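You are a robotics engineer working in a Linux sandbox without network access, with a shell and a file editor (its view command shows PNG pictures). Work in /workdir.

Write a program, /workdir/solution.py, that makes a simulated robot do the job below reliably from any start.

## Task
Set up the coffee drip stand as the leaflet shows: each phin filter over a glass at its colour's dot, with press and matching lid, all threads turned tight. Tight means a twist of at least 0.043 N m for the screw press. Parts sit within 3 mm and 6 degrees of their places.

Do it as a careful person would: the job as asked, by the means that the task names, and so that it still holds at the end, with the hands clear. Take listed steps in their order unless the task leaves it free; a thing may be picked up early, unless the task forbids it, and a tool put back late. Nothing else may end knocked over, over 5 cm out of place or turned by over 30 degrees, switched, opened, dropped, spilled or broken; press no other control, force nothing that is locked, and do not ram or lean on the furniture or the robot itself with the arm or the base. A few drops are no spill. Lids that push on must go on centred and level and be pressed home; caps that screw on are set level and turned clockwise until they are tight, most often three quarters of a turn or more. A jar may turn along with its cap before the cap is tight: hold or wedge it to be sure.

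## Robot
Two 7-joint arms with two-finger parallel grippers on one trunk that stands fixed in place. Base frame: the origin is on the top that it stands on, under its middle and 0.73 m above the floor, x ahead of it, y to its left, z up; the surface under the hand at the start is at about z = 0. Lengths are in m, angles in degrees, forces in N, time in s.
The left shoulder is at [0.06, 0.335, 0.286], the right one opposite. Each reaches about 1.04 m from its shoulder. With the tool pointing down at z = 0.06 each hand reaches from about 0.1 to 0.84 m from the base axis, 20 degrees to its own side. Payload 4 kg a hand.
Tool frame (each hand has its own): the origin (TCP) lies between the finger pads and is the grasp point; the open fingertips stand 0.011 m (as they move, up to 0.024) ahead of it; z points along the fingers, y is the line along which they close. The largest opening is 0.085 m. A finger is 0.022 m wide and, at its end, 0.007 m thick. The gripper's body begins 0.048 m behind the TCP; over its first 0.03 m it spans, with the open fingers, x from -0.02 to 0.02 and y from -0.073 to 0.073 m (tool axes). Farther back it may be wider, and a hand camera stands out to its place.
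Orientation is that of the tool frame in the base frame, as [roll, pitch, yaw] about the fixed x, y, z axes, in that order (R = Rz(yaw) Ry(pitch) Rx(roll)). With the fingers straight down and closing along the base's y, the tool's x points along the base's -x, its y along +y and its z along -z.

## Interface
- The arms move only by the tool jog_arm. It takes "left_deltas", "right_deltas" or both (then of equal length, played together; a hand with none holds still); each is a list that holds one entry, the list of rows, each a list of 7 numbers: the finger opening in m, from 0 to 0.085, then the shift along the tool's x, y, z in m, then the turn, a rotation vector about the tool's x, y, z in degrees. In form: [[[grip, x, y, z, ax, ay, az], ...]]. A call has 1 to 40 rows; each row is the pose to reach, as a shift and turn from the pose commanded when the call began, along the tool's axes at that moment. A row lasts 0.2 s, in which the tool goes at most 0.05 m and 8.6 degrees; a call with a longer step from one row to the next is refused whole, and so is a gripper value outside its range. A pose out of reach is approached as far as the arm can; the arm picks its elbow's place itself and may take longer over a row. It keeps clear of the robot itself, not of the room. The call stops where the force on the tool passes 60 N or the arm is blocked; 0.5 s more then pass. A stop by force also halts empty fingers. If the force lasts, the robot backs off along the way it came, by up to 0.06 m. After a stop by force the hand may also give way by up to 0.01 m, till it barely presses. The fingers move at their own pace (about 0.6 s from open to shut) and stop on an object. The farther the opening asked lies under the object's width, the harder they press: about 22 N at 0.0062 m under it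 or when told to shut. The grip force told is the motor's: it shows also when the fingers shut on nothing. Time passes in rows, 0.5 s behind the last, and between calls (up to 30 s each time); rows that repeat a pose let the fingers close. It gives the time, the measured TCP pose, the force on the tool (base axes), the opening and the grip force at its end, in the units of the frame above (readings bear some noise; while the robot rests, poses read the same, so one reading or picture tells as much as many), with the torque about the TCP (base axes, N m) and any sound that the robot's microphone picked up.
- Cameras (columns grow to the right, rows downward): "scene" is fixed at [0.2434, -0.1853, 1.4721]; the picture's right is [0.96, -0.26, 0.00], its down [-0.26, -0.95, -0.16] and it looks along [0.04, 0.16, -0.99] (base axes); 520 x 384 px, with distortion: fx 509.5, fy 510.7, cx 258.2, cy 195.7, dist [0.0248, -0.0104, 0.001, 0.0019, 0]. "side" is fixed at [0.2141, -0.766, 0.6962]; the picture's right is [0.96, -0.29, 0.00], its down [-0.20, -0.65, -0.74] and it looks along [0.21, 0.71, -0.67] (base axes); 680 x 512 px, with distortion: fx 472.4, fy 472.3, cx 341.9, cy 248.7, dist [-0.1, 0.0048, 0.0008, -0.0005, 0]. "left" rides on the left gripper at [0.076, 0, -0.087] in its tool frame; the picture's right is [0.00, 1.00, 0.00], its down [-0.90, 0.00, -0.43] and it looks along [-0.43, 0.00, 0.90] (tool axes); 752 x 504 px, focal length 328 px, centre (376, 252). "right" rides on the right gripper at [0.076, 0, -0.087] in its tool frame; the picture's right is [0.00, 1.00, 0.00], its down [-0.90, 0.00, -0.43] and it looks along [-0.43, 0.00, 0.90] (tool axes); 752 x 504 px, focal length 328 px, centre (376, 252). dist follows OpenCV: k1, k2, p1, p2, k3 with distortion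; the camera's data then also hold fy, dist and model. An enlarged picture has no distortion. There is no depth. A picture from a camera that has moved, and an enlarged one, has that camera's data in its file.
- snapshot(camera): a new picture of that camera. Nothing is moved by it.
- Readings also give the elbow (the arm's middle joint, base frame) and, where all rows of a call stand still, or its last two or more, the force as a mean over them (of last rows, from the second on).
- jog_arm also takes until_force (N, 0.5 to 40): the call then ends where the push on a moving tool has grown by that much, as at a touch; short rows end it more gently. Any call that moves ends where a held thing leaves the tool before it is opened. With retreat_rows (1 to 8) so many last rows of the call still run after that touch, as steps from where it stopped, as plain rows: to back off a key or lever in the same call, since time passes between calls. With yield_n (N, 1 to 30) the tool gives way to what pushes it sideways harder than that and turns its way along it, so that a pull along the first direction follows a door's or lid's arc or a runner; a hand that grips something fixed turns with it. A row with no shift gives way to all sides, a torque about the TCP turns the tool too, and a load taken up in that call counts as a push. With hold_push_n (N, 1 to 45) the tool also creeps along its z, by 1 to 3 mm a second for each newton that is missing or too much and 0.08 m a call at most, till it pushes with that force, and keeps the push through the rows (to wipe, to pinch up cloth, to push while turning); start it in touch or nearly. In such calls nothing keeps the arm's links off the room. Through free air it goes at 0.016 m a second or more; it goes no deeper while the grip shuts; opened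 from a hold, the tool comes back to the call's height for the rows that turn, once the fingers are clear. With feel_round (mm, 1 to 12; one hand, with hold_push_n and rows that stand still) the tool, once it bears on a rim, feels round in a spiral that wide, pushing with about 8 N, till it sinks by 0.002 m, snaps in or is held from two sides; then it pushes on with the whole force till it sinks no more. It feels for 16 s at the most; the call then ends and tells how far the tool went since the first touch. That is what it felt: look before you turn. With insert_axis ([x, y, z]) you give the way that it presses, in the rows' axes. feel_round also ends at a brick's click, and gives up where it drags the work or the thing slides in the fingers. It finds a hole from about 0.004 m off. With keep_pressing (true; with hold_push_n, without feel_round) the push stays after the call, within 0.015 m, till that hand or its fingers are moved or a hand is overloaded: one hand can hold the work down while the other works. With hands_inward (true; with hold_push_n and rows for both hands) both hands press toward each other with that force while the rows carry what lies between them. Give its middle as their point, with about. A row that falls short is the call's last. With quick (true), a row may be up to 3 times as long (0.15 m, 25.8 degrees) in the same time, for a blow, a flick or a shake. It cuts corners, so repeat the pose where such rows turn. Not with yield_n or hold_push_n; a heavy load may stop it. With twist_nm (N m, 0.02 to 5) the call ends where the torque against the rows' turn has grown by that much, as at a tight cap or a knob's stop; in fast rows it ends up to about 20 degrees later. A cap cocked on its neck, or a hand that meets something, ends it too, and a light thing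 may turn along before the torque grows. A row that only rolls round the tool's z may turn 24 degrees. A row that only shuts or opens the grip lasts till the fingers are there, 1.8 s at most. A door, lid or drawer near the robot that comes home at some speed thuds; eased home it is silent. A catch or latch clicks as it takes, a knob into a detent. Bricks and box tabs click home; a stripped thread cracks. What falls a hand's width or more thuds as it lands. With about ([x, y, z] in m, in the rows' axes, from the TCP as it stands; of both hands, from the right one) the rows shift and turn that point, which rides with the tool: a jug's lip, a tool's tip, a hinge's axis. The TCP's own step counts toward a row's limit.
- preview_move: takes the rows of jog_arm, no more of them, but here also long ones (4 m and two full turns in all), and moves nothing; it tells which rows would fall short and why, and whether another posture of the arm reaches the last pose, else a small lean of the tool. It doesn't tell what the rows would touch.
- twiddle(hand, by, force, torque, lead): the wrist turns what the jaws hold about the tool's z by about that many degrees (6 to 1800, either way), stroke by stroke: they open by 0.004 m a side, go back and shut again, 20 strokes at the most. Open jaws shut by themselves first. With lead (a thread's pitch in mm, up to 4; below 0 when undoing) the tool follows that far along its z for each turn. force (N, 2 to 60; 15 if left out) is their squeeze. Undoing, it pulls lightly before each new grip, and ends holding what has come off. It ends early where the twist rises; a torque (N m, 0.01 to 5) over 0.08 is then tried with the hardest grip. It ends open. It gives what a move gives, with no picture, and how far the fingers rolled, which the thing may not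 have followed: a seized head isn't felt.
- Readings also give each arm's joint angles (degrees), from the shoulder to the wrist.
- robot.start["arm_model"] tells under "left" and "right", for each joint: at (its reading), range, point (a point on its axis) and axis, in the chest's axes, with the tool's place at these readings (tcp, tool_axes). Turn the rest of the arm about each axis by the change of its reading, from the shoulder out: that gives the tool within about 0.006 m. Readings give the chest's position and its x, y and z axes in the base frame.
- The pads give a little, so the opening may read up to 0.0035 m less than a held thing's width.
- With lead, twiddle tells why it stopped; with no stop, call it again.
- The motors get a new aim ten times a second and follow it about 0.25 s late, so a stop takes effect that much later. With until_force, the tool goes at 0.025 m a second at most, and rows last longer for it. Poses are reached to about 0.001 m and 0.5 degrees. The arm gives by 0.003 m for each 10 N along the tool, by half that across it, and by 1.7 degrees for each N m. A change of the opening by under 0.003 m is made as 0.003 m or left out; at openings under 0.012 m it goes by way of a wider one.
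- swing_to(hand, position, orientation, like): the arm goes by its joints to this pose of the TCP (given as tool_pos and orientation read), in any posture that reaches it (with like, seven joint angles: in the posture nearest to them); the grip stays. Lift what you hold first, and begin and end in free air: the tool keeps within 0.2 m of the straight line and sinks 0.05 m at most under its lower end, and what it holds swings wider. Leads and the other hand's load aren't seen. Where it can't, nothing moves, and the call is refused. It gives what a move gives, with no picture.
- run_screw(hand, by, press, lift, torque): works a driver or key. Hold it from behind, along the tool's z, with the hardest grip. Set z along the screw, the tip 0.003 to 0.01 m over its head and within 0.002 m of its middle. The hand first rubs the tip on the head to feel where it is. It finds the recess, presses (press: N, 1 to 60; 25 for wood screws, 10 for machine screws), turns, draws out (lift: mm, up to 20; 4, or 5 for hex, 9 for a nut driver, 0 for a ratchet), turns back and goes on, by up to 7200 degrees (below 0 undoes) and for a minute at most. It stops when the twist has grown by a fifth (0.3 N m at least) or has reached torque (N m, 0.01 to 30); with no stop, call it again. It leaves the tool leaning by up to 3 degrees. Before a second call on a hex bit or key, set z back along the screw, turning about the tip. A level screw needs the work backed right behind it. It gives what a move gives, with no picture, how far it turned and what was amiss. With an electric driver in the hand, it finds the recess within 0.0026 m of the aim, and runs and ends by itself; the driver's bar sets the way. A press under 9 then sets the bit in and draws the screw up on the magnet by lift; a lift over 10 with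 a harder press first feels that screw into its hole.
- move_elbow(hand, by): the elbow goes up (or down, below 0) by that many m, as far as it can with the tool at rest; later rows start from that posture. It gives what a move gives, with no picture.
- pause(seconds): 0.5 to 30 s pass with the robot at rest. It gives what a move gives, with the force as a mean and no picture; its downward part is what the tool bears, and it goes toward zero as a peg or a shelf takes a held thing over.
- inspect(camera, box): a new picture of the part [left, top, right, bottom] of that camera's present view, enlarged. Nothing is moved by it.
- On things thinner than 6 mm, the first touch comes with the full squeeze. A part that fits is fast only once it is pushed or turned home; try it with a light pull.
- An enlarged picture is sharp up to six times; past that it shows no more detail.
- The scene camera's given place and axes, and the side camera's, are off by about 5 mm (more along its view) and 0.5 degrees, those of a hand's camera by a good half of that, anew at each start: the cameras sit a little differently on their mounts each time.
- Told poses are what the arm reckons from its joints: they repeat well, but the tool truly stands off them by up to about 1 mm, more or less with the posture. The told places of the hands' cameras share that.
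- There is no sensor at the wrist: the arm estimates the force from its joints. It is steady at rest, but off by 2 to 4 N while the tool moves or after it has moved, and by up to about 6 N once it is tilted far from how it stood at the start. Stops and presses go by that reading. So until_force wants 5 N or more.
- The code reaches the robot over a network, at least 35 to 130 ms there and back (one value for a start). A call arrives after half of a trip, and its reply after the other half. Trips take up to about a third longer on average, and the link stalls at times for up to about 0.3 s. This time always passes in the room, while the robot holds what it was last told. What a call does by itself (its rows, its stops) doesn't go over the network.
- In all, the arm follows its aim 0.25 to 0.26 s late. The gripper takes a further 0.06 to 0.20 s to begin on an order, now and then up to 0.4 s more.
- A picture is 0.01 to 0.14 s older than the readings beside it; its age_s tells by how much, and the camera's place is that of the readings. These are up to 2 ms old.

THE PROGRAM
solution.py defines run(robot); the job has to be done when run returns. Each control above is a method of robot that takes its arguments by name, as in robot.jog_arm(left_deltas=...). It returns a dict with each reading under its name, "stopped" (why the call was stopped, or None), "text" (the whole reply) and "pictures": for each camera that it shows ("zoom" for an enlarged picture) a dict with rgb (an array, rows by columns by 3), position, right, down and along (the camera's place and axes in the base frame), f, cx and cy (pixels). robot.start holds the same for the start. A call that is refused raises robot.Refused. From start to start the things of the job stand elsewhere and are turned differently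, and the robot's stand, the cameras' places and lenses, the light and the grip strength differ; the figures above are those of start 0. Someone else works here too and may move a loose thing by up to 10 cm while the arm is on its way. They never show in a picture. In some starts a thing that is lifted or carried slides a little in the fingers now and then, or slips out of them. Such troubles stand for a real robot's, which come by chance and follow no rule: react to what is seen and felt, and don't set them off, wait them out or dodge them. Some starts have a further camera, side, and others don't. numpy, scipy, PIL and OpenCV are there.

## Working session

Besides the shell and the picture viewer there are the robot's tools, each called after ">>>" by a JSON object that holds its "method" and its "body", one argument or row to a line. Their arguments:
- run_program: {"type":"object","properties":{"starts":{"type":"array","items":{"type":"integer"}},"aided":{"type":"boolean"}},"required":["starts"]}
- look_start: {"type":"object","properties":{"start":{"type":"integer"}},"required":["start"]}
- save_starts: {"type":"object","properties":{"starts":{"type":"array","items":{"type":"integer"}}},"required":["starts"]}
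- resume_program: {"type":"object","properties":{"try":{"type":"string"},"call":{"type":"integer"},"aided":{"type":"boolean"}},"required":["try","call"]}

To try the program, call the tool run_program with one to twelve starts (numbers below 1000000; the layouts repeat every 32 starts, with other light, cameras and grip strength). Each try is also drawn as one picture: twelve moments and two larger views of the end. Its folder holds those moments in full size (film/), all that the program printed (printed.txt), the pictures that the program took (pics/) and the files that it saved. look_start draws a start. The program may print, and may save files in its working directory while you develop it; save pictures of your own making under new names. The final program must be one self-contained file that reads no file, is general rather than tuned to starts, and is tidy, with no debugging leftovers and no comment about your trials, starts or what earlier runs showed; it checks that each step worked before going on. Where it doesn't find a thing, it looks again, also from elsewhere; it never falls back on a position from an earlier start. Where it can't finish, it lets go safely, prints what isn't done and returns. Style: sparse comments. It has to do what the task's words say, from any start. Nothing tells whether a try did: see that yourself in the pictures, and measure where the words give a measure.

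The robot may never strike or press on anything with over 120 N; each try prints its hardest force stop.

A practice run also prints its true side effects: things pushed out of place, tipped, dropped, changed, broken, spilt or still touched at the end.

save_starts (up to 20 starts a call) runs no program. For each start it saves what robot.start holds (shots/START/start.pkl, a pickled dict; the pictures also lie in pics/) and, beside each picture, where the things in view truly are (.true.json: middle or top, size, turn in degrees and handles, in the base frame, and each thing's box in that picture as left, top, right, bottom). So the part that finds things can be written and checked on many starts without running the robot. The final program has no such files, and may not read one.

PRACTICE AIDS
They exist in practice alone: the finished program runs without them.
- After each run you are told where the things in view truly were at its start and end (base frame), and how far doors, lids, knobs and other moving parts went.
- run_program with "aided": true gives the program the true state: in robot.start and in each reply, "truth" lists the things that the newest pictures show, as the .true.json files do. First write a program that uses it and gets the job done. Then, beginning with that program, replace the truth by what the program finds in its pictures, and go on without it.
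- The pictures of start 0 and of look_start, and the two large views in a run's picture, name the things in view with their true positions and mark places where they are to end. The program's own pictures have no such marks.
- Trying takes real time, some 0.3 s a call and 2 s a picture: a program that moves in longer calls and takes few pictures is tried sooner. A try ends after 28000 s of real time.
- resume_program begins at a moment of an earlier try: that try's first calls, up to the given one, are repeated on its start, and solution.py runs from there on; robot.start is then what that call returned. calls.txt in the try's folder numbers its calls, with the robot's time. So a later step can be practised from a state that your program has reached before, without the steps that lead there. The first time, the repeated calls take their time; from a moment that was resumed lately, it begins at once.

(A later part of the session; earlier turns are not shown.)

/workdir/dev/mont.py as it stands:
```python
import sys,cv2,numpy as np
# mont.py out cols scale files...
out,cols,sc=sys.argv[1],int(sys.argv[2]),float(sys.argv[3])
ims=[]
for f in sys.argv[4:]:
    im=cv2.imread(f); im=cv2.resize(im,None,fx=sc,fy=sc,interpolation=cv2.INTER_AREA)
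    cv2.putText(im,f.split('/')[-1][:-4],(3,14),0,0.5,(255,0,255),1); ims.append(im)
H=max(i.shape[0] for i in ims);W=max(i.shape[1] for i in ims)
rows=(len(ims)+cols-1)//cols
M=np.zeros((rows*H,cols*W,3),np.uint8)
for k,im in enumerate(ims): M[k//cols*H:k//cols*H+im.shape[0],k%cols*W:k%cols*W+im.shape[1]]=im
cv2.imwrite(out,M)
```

```bash
cd /workdir; ls runs/016_start10; cut -c1-260 runs/016_start10/log.txt; echo; grep -A12 '= shelf' runs/016_start0/log.txt | head -14 | cut -c1-200
```

```text
calls.txt
film
film.png
log.txt
pics
printed.txt
solution.py
23 stand [(np.float32(0.86625826), array([0.2, 0.2, 0. ]))]
39 calibrate left 0.82075346 [2.26 0.68 2.59] [ 0.04 -0.31 -0.45] [204.73 195.39   0.11]
46 survey left 0.35 0.35 ['red phin 0.87 [454 240   0] 0', 'blue phin 0.85 [197 353   5] 0', 'gold phin 0.83 [304 353   6] 1', 'gold lid 0.93 [411 484   5] 0', 'blue lid 0.89 [304 484   5] 0', 'red lid 0.78 [197 483   5] 1', 'glass 0.46 [312 473   7] 1', 'glas
65 short [ 3.13 -1.59  0.5 ] [ 0.4   0.2  -0.22] [ 40.4  39.6 -40.1  63.   24.1  85.5  74.4] : 0.0851
right_grasp_force: 0.1
right_joint angles: [40.4, 39.6, -40.1, 63.0, 24.1, 85.5, 74.4]
right_elbow: [0.2662, -0.164, 0.613]
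right joints allow a turn about the tool's z of: [280.0, -120.0]
chest position: [0.0001, -0.0, 0.2859]
chest axes: [[1.0, 0.0, 0.0], [0.0, 1.0, 0.0], [0.0, 0.0, 1.0]]
76 calibrate right 0.8528691 [-2.49 -4.59 -0.27] [-0.25 -0.08  0.09] [203.27 195.63   0.14]
82 survey right 0.33 -0.28 ['red phin 0.87 [454 240   0] 0', 'blue phin 0.85 [197 353   5] 0', 'gold phin 0.83 [304 353   6] 1', 'gold lid 0.93 [411 484   5] 0', 'blue lid 0.89 [304 484   5] 0', 'red lid 0.78 [197 483   5] 1', 'glass 0.46 [312 473   7] 1', 'gl
82 ===== glass at the gold dot
82 plan glass [(np.float64(5.0), 'left'), (np.float64(0.1), 'right'), (np.float64(5.9), 'left'), (np.float64(1.1), 'right'), (np.float64(7.2), 'left'), (np.float64(2.0), 'right'), (np.float64(8.3), 'left'), (np.float64(3.0), 'right'), (np.float64(9.3), 'left')
94   refit 17 glass 0.85 [0.93 0.71 0.73] [ 0.16  0.04 -0.  ]
102   shut 0.0574 [ 0.26 -1.09  0.18] [ 38.8  32.4  16.6 116.7 -16.   33.3  19.3]
106   refit 18 glass 0.86 [ 0.4  -0.08  0.16] [-0.15 -0.05  0.  ]
106   refit 18 stand 0.87 [ 0.3  -0.09 -0.05] [-0.    0.   -0.05]
107   refit 19 glass 0.87 [-0.1  -0.51 -0.11] [-0.04 -0.04  0.  ]
107   refit 19 stand 0.67 [-0.07  0.51 -0.01] [-0.01  0.   -0.3 ]
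113   down True [ 0.13 -0.13  1.83] [-0.9 -0.7  2.6] [ 72.6  48.3  12.7  78.2 -13.1  55.3 -30. ]
115   refit 20 stand 0.64 [-0.36 -0.02 -0.12] [ 0.   -0.    0.07]
115   refit 20 glass 0.94 [ 0.03  0.67 -0.23] [-0.3  -1.08  0.  ]
115   sits [-0.54 -0.53  1.73] 0.24002688024327076
115 ===== glass at the red dot
115 plan glass [(np.float64(5.8), 'left'), (np.float64(1.0), 'right'), (np.float64(6.6), 'left'), (np.float64(1.7), 'right'), (np.float64(7.3), 'left'), (np.float64(2.4), 'right'), (np.float64(8.3), 'left'), (np.float64(3.4), 'right')]
119   refit 21 glass 0.8 [-1.15  0.9  -1.32] [ 0.49  1.09 -0.01]
127   shut 0.0574 [-0.04 -0.35  0.51] [ 58.8  23.8   8.6 137.7  -4.3  26.9  13.3]
130   refit 22 glass 0.87 [ 0.47  1.19 -0.79] [-0.56 -0.26  0.01]
130   refit 22 stand 0.78 [ 0.4  -0.55 -0.36] [-0.   0.  -0.2]
132   refit 23 glass 0.86 [ 0.17 -0.06  0.76] [ 0.13 -0.15 -0.  ]
132   refit 23 stand 0.71 [0.42 0.5  0.03] [ 0.01 -0.    0.34]
138   down True [-0.12  0.44  0.78] [ 1.  -1.   1.5] [ 74.6  49.7   6.5  74.9 -11.6  63.  -22.8]
140   refit 24 stand 0.66 [-0.43 -0.24 -0.41] [-0.   0.  -0.2]
140   refit 24 glass 0.96 [ 0.53  0.19 -0.5 ] [-0.28 -1.26  0.  ]
140   sits [-0.8  -1.08  0.71] 0.09146097463034311
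140 ===== glass at the blue dot
140 plan glass [(np.float64(1.8), 'right'), (np.float64(7.3), 'left'), (np.float64(2.5), 'right'), (np.float64(8.3), 'left'), (np.float64(3.4), 'right')]
143   refit 25 glass 0.84 [ 0.1  1.7 -1.9] [ 0.85  0.2  -0.  ]
151   shut 0.0551 [ 0.22  0.14 -0.48] [ 45.   33.   10.4 118.2  -4.6  44.1  13.3]
155   refit 26 glass 0.84 [-0.03  0.37  0.14] [-0.59  0.05  0.01]
155   refit 26 stand 0.7 [ 0.19 -0.54 -0.15] [-0.01  0.   -0.37]
157   refit 27 glass 0.85 [ 0.08 -0.49  0.09] [ 0.11 -0.11 -0.  ]
157   refit 27 stand 0.64 [-0.   -0.01 -0.14] [ 0.   -0.    0.18]
161   down True [ 0.11 -0.04 -0.62] [ 0.3 -2.3  0.9] [ 78.1  50.5   5.3  75.3 -18.5  65.3 -38.7]
163   refit 28 stand 0.52 [-0.17  0.2  -0.18] [-0.    0.   -0.08]
163   refit 28 glass 0.96 [ 0.03  0.9  -0.36] [-0.3  -1.33  0.  ]
163   sits [ 0.02 -0.89 -0.98] 0.21525097606368895
163 ===== shelf
163 plan shelf [(np.float64(0.5), 'right'), (np.float64(1.3), 'right'), (np.float64(2.0), 'right'), (np.float64(2.7), 'right'), (np.float64(3.5), 'right')]
168   refit 29 shelf 0.9 [ 0.98 -0.02 -1.48] [-1.37  0.09 -0.08]
175   shut 0.0559 [-0.1  -0.12  0.39] [  1.4  31.1  18.3 136.7 -38.7  18.6  63.9]
180   refit 30 shelf 0.94 [ 0.28  0.48 -2.9 ] [ 0.18 -0.21  0.01]
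180   refit 30 stand 0.84 [-1.04 -1.61  0.08] [ 0.   -0.    0.16]
182   refit 31 shelf 0.94 [0.26 0.09 0.14] [-0.04  0.03 -0.01]
182   refit 31 stand 0.19 [-0.27 -0.16 -0.02] [-0.02  0.   -0.94]
190   down True [0.13 1.43 0.02] [1.7 4.2 1.5] [ 87.   42.8  23.3  81.9 -19.5  59.3 -62.9]
192   refit 32 stand 0.82 [1.05 1.93 0.17] [ 0.01 -0.    0.25]
192   refit 32 shelf 0.94 [-0.56  0.   -0.39] [-0.5   0.    0.03]
192   sits [ 1.22  0.44 -0.56] 0.700819127183507
192 ===== phin at the gold dot
192 plan gold phin [(np.float64(0.0), 'left'), (np.float64(0.8), 'left'), (np.float64(1.6), 'left'), (np.float64(7.5), 'right'), (np.float64(2.3), 'left'), (np.float64(8.2), 'right'), (np.float64(3.1), 'left'), (np.float64(9.1), 'right')]
202   refit 33 gold phin 0.83 [ 0.69 -0.24  0.39] [ 0.09 -0.43 -0.  ]
207   shut 0.0547 [-0.08  0.53  0.  ] [-14.2  24.6 -10.9 141.5  18.   15.2 -13.2]
210   refit 34 gold phin 0.71 [ -0.84   1.08 -11.02] [ 1.02  0.78 -0.  ]
210   refit 34 shelf 0.89 [ 0.45 -1.15  0.19] [-0.   -0.   -0.06]
211   refit 35 gold phin 0.82 [ 0.4  -0.62 -0.06] [-0.22 -0.44  0.  ]
211   refit 35 shelf 0.71 [-0.39  0.09  0.09] [0.   0.   0.06]
217   down True [0.02 0.46 1.1 ] [-0.5  0.6  1.7] [ -6.1  10.4 -41.9 129.9   9.9  42.2  -9.3]
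219   refit 36 shelf 0.83 [-0.07  0.13  0.11] [-0.   -0.    0.05]
219   refit 36 gold phin 0.89 [ 0.19  0.16 -0.19] [0.02 0.14 0.  ]
219   sits [-0.29 -0.64  0.79] 0.22851734832059456
219 ===== phin at the red dot
219 plan red phin [(np.float64(0.0), 'left'), (np.float64(5.1), 'right'), (np.float64(0.8), 'left'), (np.float64(6.6), 'right'), (np.float64(1.6), 'left'), (np.float64(7.3), 'right'), (np.float64(2.3), 'left'), (np.float64(8.0), 'right'), (np.float64(3.2), 'le
222   refit 37 red phin 0.85 [0.22 0.48 1.69] [ 0.2  -0.31 -0.  ]
229   shut 0.0547 [-0.7   0.12  0.31] [ -2.7  37.7 -22.2 113.2  25.2  34.  -21.5]
232   refit 38 red phin 0.85 [-0.68 -0.6  -0.57] [-0.34  0.21  0.  ]
232   refit 38 shelf 0.94 [ 0.26 -0.26  0.01] [-0.    0.   -0.07]
234   refit 39 red phin 0.83 [-0.03 -0.    0.55] [0.05 0.14 0.  ]
234   refit 39 shelf 0.8 [0.55 0.35 0.05] [-0.    0.    0.03]
240   down True [ 0.31 -0.55  0.68] [ 0.4  0.3 -0.9] [-13.6   3.3 -57.7 140.    5.2  38.1   0.2]
242   refit 40 shelf 0.92 [-0.95 -0.02 -0.09] [-0.   -0.    0.03]
242   refit 40 red phin 0.89 [0.5  0.37 0.11] [ 0.49 -0.03 -0.  ]
242   sits [-1.66  0.26  0.88] 0.28376815113592746
242 ===== phin at the blue dot
242 plan blue phin [(np.float64(7.5), 'right'), (np.float64(2.3), 'left'), (np.float64(8.0), 'right'), (np.float64(3.2), 'left'), (np.float64(9.0), 'right')]
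245   refit 41 blue phin 0.83 [ 1.61 -0.15  0.98] [-0.1  -0.06  0.  ]
253   shut 0.0547 [ 0.07 -0.69  1.22] [-19.8  31.  -19.3 140.6  18.9  33.8 -16.9]
256   refit 42 blue phin 0.79 [-0.07 -0.53  0.24] [ 0.45 -0.4   0.  ]
256   refit 42 shelf 0.94 [ 0.73  0.39 -0.  ] [ 0.   -0.    0.05]
259   refit 43 blue phin 0.78 [ 0.03 -0.09 -0.54] [-0.09 -0.04  0.  ]
259   refit 43 shelf 0.33 [ 0.06 -0.03 -0.  ] [-0.   -0.   -0.03]
265   down True [-0.21  0.11  0.2 ] [-1.5  1.3 -1.1] [  6.5  18.1 -51.6 134.1   5.1  54.6 -29.5]
267   refit 44 shelf 0.26 [-0.28 -0.2   0.01] [ 0.    0.   -0.08]
267   refit 44 blue phin 0.85 [-0.43 -0.19  0.33] [ 0.2   0.06 -0.  ]
267   sits [0.62 0.18 0.52] 0.13904551492899678
267 ===== press at the gold dot
267 plan press [(np.float64(5.7), 'left'), (np.float64(0.7), 'right'), (np.float64(6.9), 'left'), (np.float64(1.9), 'right'), (np.float64(8.1), 'left'), (np.float64(3.0), 'right'), (np.float64(9.4), 'left'), (np.float64(4.3), 'right'), (np.float64(10.7), 'left
275   refit 45 press 0.77 [0.86 0.31 0.93] [ 0.69  0.63 -0.  ]
282   shut 0.0171 [ 0.7  0.2 -0.6] [ 11.8  22.6 -10.2 138.2  11.6  20.2 -16.9]
286   refit 46 press 0.78 [-0.69  0.48 -0.43] [-0.45 -0.16  0.  ]
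286   refit 46 gold phin 0.93 [-1.7   1.55 -0.09] [-0.  0.  0.]
287   refit 47 press 0.73 [0.46 0.73 0.3 ] [ 0.38 -0.59  0.  ]
287   refit 47 gold phin 0.77 [ 0.26  0.34 -0.05] [-0.  0.  0.]
296   down True [ 0.06  0.22 -0.8 ] [ 0.3 -0.4  2.8] [ 50.5  44.3 -32.4  68.3  22.4  73.5  -9.9]
299   refit 48 gold phin 0.85 [0.33 0.48 0.17] [-0.  0. -0.]
299   refit 48 press 0.69 [0.08 0.22 0.15] [0.08 0.06 0.  ]
299   sits [-0.07  0.16 -0.82] 0.08841237925366792
302   refit 49 gold phin 0.84 [-1.49 -1.11  0.01] [-0. -0.  0.]
302   refit 49 press 0.73 [-0.12  0.12 -0.43] [0.16 0.1  0.  ]
302 screw right 4.562844746675218
321   stroke 7.3 [ 1.1 -1.3  1.3] [ 38.5  58.  -71.6  68.2  53.8  86.9 106.9] [-0.58  0.2   0.51] [-0.1  -0.1   0.13]
335   stroke 6.7 [1.1 0.8 0.3] [ 38.2  59.  -73.4  68.1  55.1  88.  107. ] [ 0.   -0.28  0.89] [ 0.    0.1  -0.66]
350   stroke 7.1 [ 0.9 -0.8  0.3] [ 39.7  55.9 -66.2  67.7  49.3  84.6 109.7] [-0.51  0.92 -0.03] [ 0.    0.3  -0.26]
364   stroke 6.3 [ 0.8 -0.3  1.3] [ 38.9  57.2 -69.6  68.2  52.4  86.  108. ] [-0.8  -0.03 -0.05] [ 0.1  -0.1  -0.16]
379   stroke 6.7 [-0.5 -0.1 -0.5] [ 39.4  55.6 -66.3  68.5  49.7  84.1 109.4] [-0.98 -0.34 -0.48] [-0.   -0.2  -0.36]
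393   stroke 7.0 [ 0.3 -1.  -0.5] [ 38.6  57.3 -69.8  68.6  52.4  85.6 107.6] [0.18 0.03 0.1 ] [-0.2   0.   -0.06]
408   stroke 5.9 [ 1.2 -0.2 -0.5] [ 38.4  57.3 -69.7  68.9  52.3  85.1 107.6] [-0.98 -0.34  0.58] [-0.4  -0.1   0.13]
422   stroke 6.8 [-0.7  0.   0.4] [ 38.5  57.1 -69.4  69.2  52.3  85.  107.6] [-0.04 -0.64  0.36] [-0.2  -0.3  -0.07]
425   refit 50 gold phin 0.84 [-1.69  0.02 -0.03] [-0. -0.  0.]
425   refit 50 press 0.71 [-0.07  0.15 -0.36] [0.16 0.13 0.  ]
425 screw right -0.33424455954000204
440   stroke 8.3 [ 0.2 -0.9  0. ] [ 38.5  57.3 -69.6  69.1  52.2  85.1 108. ] [-0.37 -0.61  0.72] [-0.2   0.   -0.41]
455   stroke 6.0 [ 2.  -1.1  1.2] [ 38.9  57.3 -69.4  68.8  52.4  85.3 107.8] [-0.49  0.68  0.92] [-0.   -0.2  -0.31]
469   stroke 5.5 [ 0.1 -2.3  0.8] [ 38.7  57.3 -69.4  68.7  52.1  85.4 108. ] [-1.22 -0.72  0.52] [-0.1   0.1  -0.11]
470 ===== press at the red dot
470 plan press [(np.float64(6.9), 'left'), (np.float64(8.0), 'left'), (np.float64(3.0), 'right'), (np.float64(9.3), 'left'), (np.float64(4.2), 'right'), (np.float64(10.6), 'left'), (np.float64(5.5), 'right')]
476   refit 51 press 0.71 [-0.27  0.06 -2.28] [-0.27  0.02  0.  ]
481   shut 0.0179 [0.15 0.42 0.03] [  5.   28.5 -34.  139.7  24.9  33.9 -30.6]
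485   refit 52 press 0.87 [-0.77  1.29  1.28] [-0.75  0.02  0.  ]
485   refit 52 red phin 0.9 [-2.3   2.68 -0.19] [-0.  0. -0.]
486   refit 53 press 0.83 [-0.22  0.12  0.35] [ 0.08 -0.48 -0.  ]
486   refit 53 red phin 0.75 [ 0.04  0.24 -0.07] [-0.  0.  0.]
496   down True [-0.26  0.19 -0.03] [1.8 0.1 1.5] [ 56.9  57.3 -49.1  51.7  33.6  97.8 -21.6]
498   refit 54 red phin 0.87 [ 0.11 -0.35 -0.02] [-0.  0. -0.]
498   refit 54 press 0.78 [ 0.46 -0.63 -0.45] [-0.1  -0.13  0.  ]
498   sits [-0.03  0.1  -0.44] 0.10232647683524576
507   refit 55 red phin 0.82 [ 1.49 -1.51  0.69] [-0.  0. -0.]
507   refit 55 press 0.72 [0.29 0.26 0.36] [ 0.35 -0.42 -0.  ]
507 screw left 4.669583678453288
526   stroke 13.2 [-1.  -0.6  0.1] [-57.3 -33.9 -63.4 134.2 -32.6  66.2 -84.1] [-0.74 -0.34  0.26] [-0.2   0.4  -0.36]
540   stroke 10.1 [ 0.   0.2 -0.5] [-63.4 -40.5 -60.8 134.6 -36.7  72.  -74.2] [0.16 0.57 0.84] [-0.1   0.   -0.16]
554   stroke 9.6 [-1.1 -1.2  0.4] [-64.7 -43.  -59.6 134.7 -37.9  74.  -72.1] [-1.01  0.24  0.82] [-0.4  -0.1  -0.76]
568   stroke 10.6 [-1.1  0.1 -2.6] [-65.3 -43.  -59.7 134.7 -37.8  74.3 -71.3] [-0.07 -0.06  0.6 ] [-0.1  -0.1  -0.36]
582   stroke 10.7 [ 0.5 -0.9 -0.5] [-64.7 -42.5 -60.1 134.8 -37.7  73.6 -72.1] [-0.46 -0.2   0.37] [-0.2  -0.1  -0.46]
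596   stroke 11.5 [-0.8  1.   0.6] [-65.2 -43.5 -59.7 134.8 -37.9  74.3 -70.9] [ 0.53  0.01 -0.05] [-0.3   0.3   0.04]
611   stroke 10.1 [-0.5 -0.8 -0.4] [-65.7 -43.2 -59.9 135.  -38.1  74.2 -70.5] [ 0.18 -0.43  0.43] [-0.   -0.1  -0.06]
625   stroke 6.9 [ 0.9  0.4 -0.1] [-65.1 -42.2 -60.9 134.8 -37.7  73.1 -72.3] [-0.33  0.42  0.61] [ 0.    0.2  -0.36]
627   refit 56 red phin 0.86 [-0.41  0.37  0.4 ] [-0.  0. -0.]
627   refit 56 press 0.72 [0.34 0.29 0.24] [ 0.38 -0.46 -0.  ]
627 screw left -0.16386422120011346
646   stroke 9.8 [-0.5 -0.6 -1.5] [-65.6 -43.1 -60.4 135.  -38.1  73.8 -71. ] [-0.3   0.43  0.69] [-0.1   0.1  -0.17]
660   stroke 10.9 [ 0.1  0.6 -0.4] [-65.  -42.5 -61.  134.8 -37.6  73.2 -72.5] [-0.43 -0.19  0.99] [ 0.    0.4  -0.37]
675   stroke 10.6 [-0.3 -0.7  0.4] [-64.4 -42.2 -60.4 135.  -37.5  72.8 -72.1] [-0.01  0.56 -0.21] [-0.4   0.2   0.13]
676 ===== press at the blue dot
676 plan press [(np.float64(5.7), 'left'), (np.float64(7.3), 'left'), (np.float64(8.5), 'left'), (np.float64(3.2), 'right'), (np.float64(9.6), 'left'), (np.float64(4.3), 'right'), (np.float64(10.9), 'left'), (np.float64(5.5), 'right')]
685   refit 57 press 0.83 [ 0.27 -0.43 -1.01] [-0.86  0.76  0.  ]
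691   shut 0.0 [-0.41  0.2  -0.22] [  1.7  39.1 -19.1 105.8  14.   52.9 -13. ]
691 !! Trouble with the press at the blue dot: the grasp on the press missed.
695 ===== press at the blue dot
695 plan press [(np.float64(3.2), 'right'), (np.float64(4.3), 'right'), (np.float64(5.5), 'right')]
698   refit 58 press 0.17 [ 1.65 -1.78  0.76] [-1.81  0.07 -0.  ]
698 !! Trouble with the press at the blue dot: the press is no longer there.
701 ===== press at the blue dot
701 plan press [(np.float64(3.2), 'right'), (np.float64(4.3), 'right'), (np.float64(5.5), 'right')]
703   refit 59 press 0.27 [-1.04 -2.15 -0.5 ] [-1.97  0.36 -0.13]
703 !! Trouble with the press at the blue dot: the press is no longer there.
706 ===== press at the blue dot
706 plan press [(np.float64(3.2), 'right'), (np.float64(4.3), 'right'), (np.float64(5.5), 'right')]
708   refit 60 press 0.13 [ 0.08 -1.75  0.95] [-0.7  -0.12 -0.04]
708 !! Trouble with the press at the blue dot: the press is no longer there.
715 !! Not done: press at the blue dot, lid at the gold dot, lid at the red dot, lid at the blue dot.

173 ===== shelf
173 plan shelf [(np.float64(0.9), 'right'), (np.float64(1.6), 'right'), (np.float64(2.4), 'right'), (np.float64(3.2), 'right')]
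177   refit 31 shelf 0.92 [ 0.46 -0.31 -1.03] [-1.29  0.06  0.11]
182   shut 0.0562 [-0.64 -0.6  -0.58] [  1.4  30.5  17.3 136.3 -18.6  23.9  27.8]
185   refit 32 shelf 0.91 [ 0.79 -1.44  0.13] [-0.18  0.01  0.14]
185   refit 32 stand 0.57 [ 0.46 -0.09  0.12] [ 0.01 -0.01 -0.71]
185 !! Trouble with the shelf: the stand is not where it was.
197 ===== shelf
197 plan shelf [(np.float64(1.2), 'right'), (np.float64(1.7), 'right'), (np.float64(2.4), 'right'), (np.float64(3.2), 'right')]
198   refit 33 shelf 0.91 [0.64 0.06 0.16] [-0.11 -0.32  0.02]
205   shut 0.0562 [-0.48 -0.12  0.26] [  3.2  30.5  19.4 136.2 -20.4  24.8  28.9]
208   refit 34 shelf 0.9 [-0.2  -1.03 -0.35] [-0.14  0.2  -0.14]
208   refit 34 stand 0.53 [0.51 0.33 0.11] [ 0.01 -0.01 -0.76]
208 !! Trouble with the shelf: the stand is not where it was.
```

View /workdir/runs/016_start10/film.png

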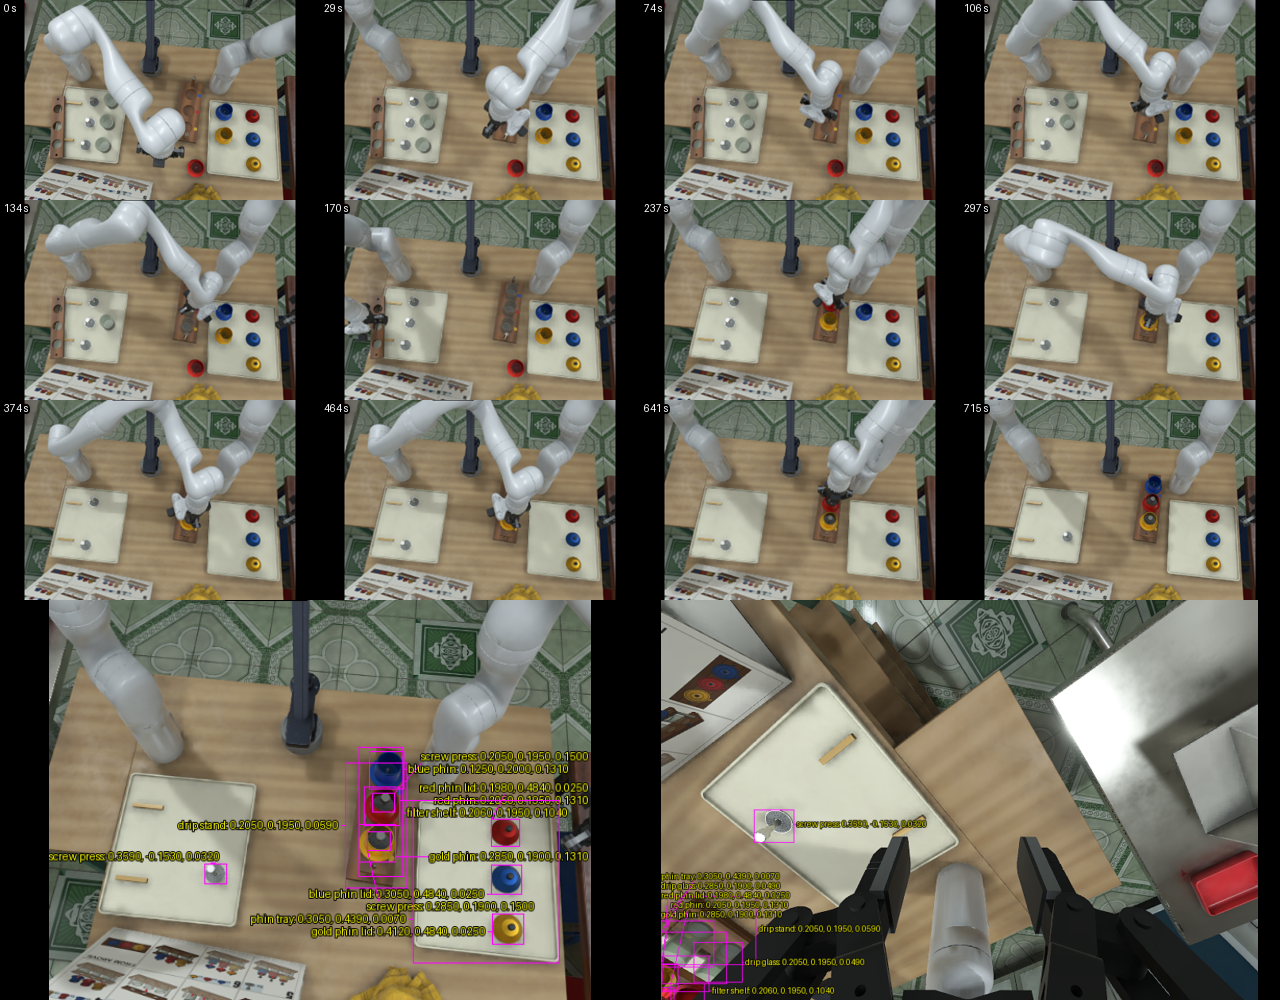

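```bash
cd /workdir; grep survey runs/016_start*/log.txt | grep right | sed "s/'[a-z]* phin[^']*', //g; s/'[a-z]* lid[^']*', //g"; ls runs/016_start0/pics/*.png | grep -v 000_ | sed -n '29,33p'; grep -A6 '= shelf' runs/016_start1/log.txt | head -7 | cut -c1-200
f=$(ls runs/016_start0/pics/*.png | grep -v 000_ | sed -n '32p'); g=$(ls runs/016_start1/pics/*.png | grep -v 000_ | sed -n '32p'); python3 dev/mont.py v/a.png 2 1 $f $g
```

```text
runs/016_start0/log.txt:95 survey right 0.33 -0.28 ['glass 0.48 [264 427  14] 5', 'glass 0.47 [463 423  -1] 1', 'shelf 0.92 [ 293 -381   19] 2', 'glass 0.83 [ 407 -212    9] 0', 'glass 0.73 [ 208 -196   11] 0', 'glass 0.73 [ 308 -204   12] 1', 'press 0.80 [ 399 -298    9] 1', 'press 0.77 [ 199 -282    7] 1', 'press 0.76 [ 300 -291    8] 0', 'press 0.43 [ 422 -527    7] 1']
runs/016_start1/log.txt:79 survey right 0.33 -0.28 ['glass 0.46 [412 471  12] 9', 'shelf 0.88 [ 310 -343   17] 3', 'glass 0.79 [ 405 -163    8] 0', 'glass 0.72 [ 205 -168    9] 0', 'glass 0.67 [ 306 -167   10] 1', 'press 0.84 [ 307 -253    6] 0', 'press 0.78 [ 207 -255    6] 1', 'press 0.60 [ 408 -250    6] 1']
runs/016_start10/log.txt:82 survey right 0.33 -0.28 ['glass 0.46 [312 473   7] 1', 'glass 0.42 [412 471   8] 9', 'shelf 0.91 [ 335 -376   14] 4', 'glass 0.86 [ 403 -154    5] 0', 'glass 0.75 [ 205 -155    7] 1', 'glass 0.70 [ 304 -155    7] 1', 'glass 0.44 [ 345 -618    6] 5', 'press 0.88 [ 303 -241    5] 1', 'press 0.86 [ 204 -241    6] 0', 'press 0.70 [ 404 -240    6] 1', 'press 0.46 [ 409 -508    5] 0', 'press 0.44 [ 491 -630    1] 4', 'press 0.43 [ 452 -591    6] 4']
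runs/016_start0/pics/121_right.png
runs/016_start0/pics/129_zoom.png
runs/016_start0/pics/132_right.png
runs/016_start0/pics/137_right.png
runs/016_start0/pics/148_right.png
156 ===== shelf
156 plan shelf [(np.float64(0.0), 'right'), (np.float64(0.8), 'right'), (np.float64(1.6), 'right'), (np.float64(2.3), 'right'), (np.float64(3.1), 'right')]
160   refit 29 shelf 0.91 [-0.52 -0.55  0.56] [-2.29 -0.95  0.31]
166   shut 0.056 [-0.44  0.05 -0.49] [  9.4  28.7  17.9 142.8 -41.9  13.4  48.9]
170   refit 30 shelf 0.95 [ 0.4  -0.23 -0.04] [-0.29 -0.32 -0.09]
170   refit 30 stand 0.52 [0.15 0.14 0.04] [ 0.   -0.    0.39]
170 !! Trouble with the shelf: the stand is not where it was.
```

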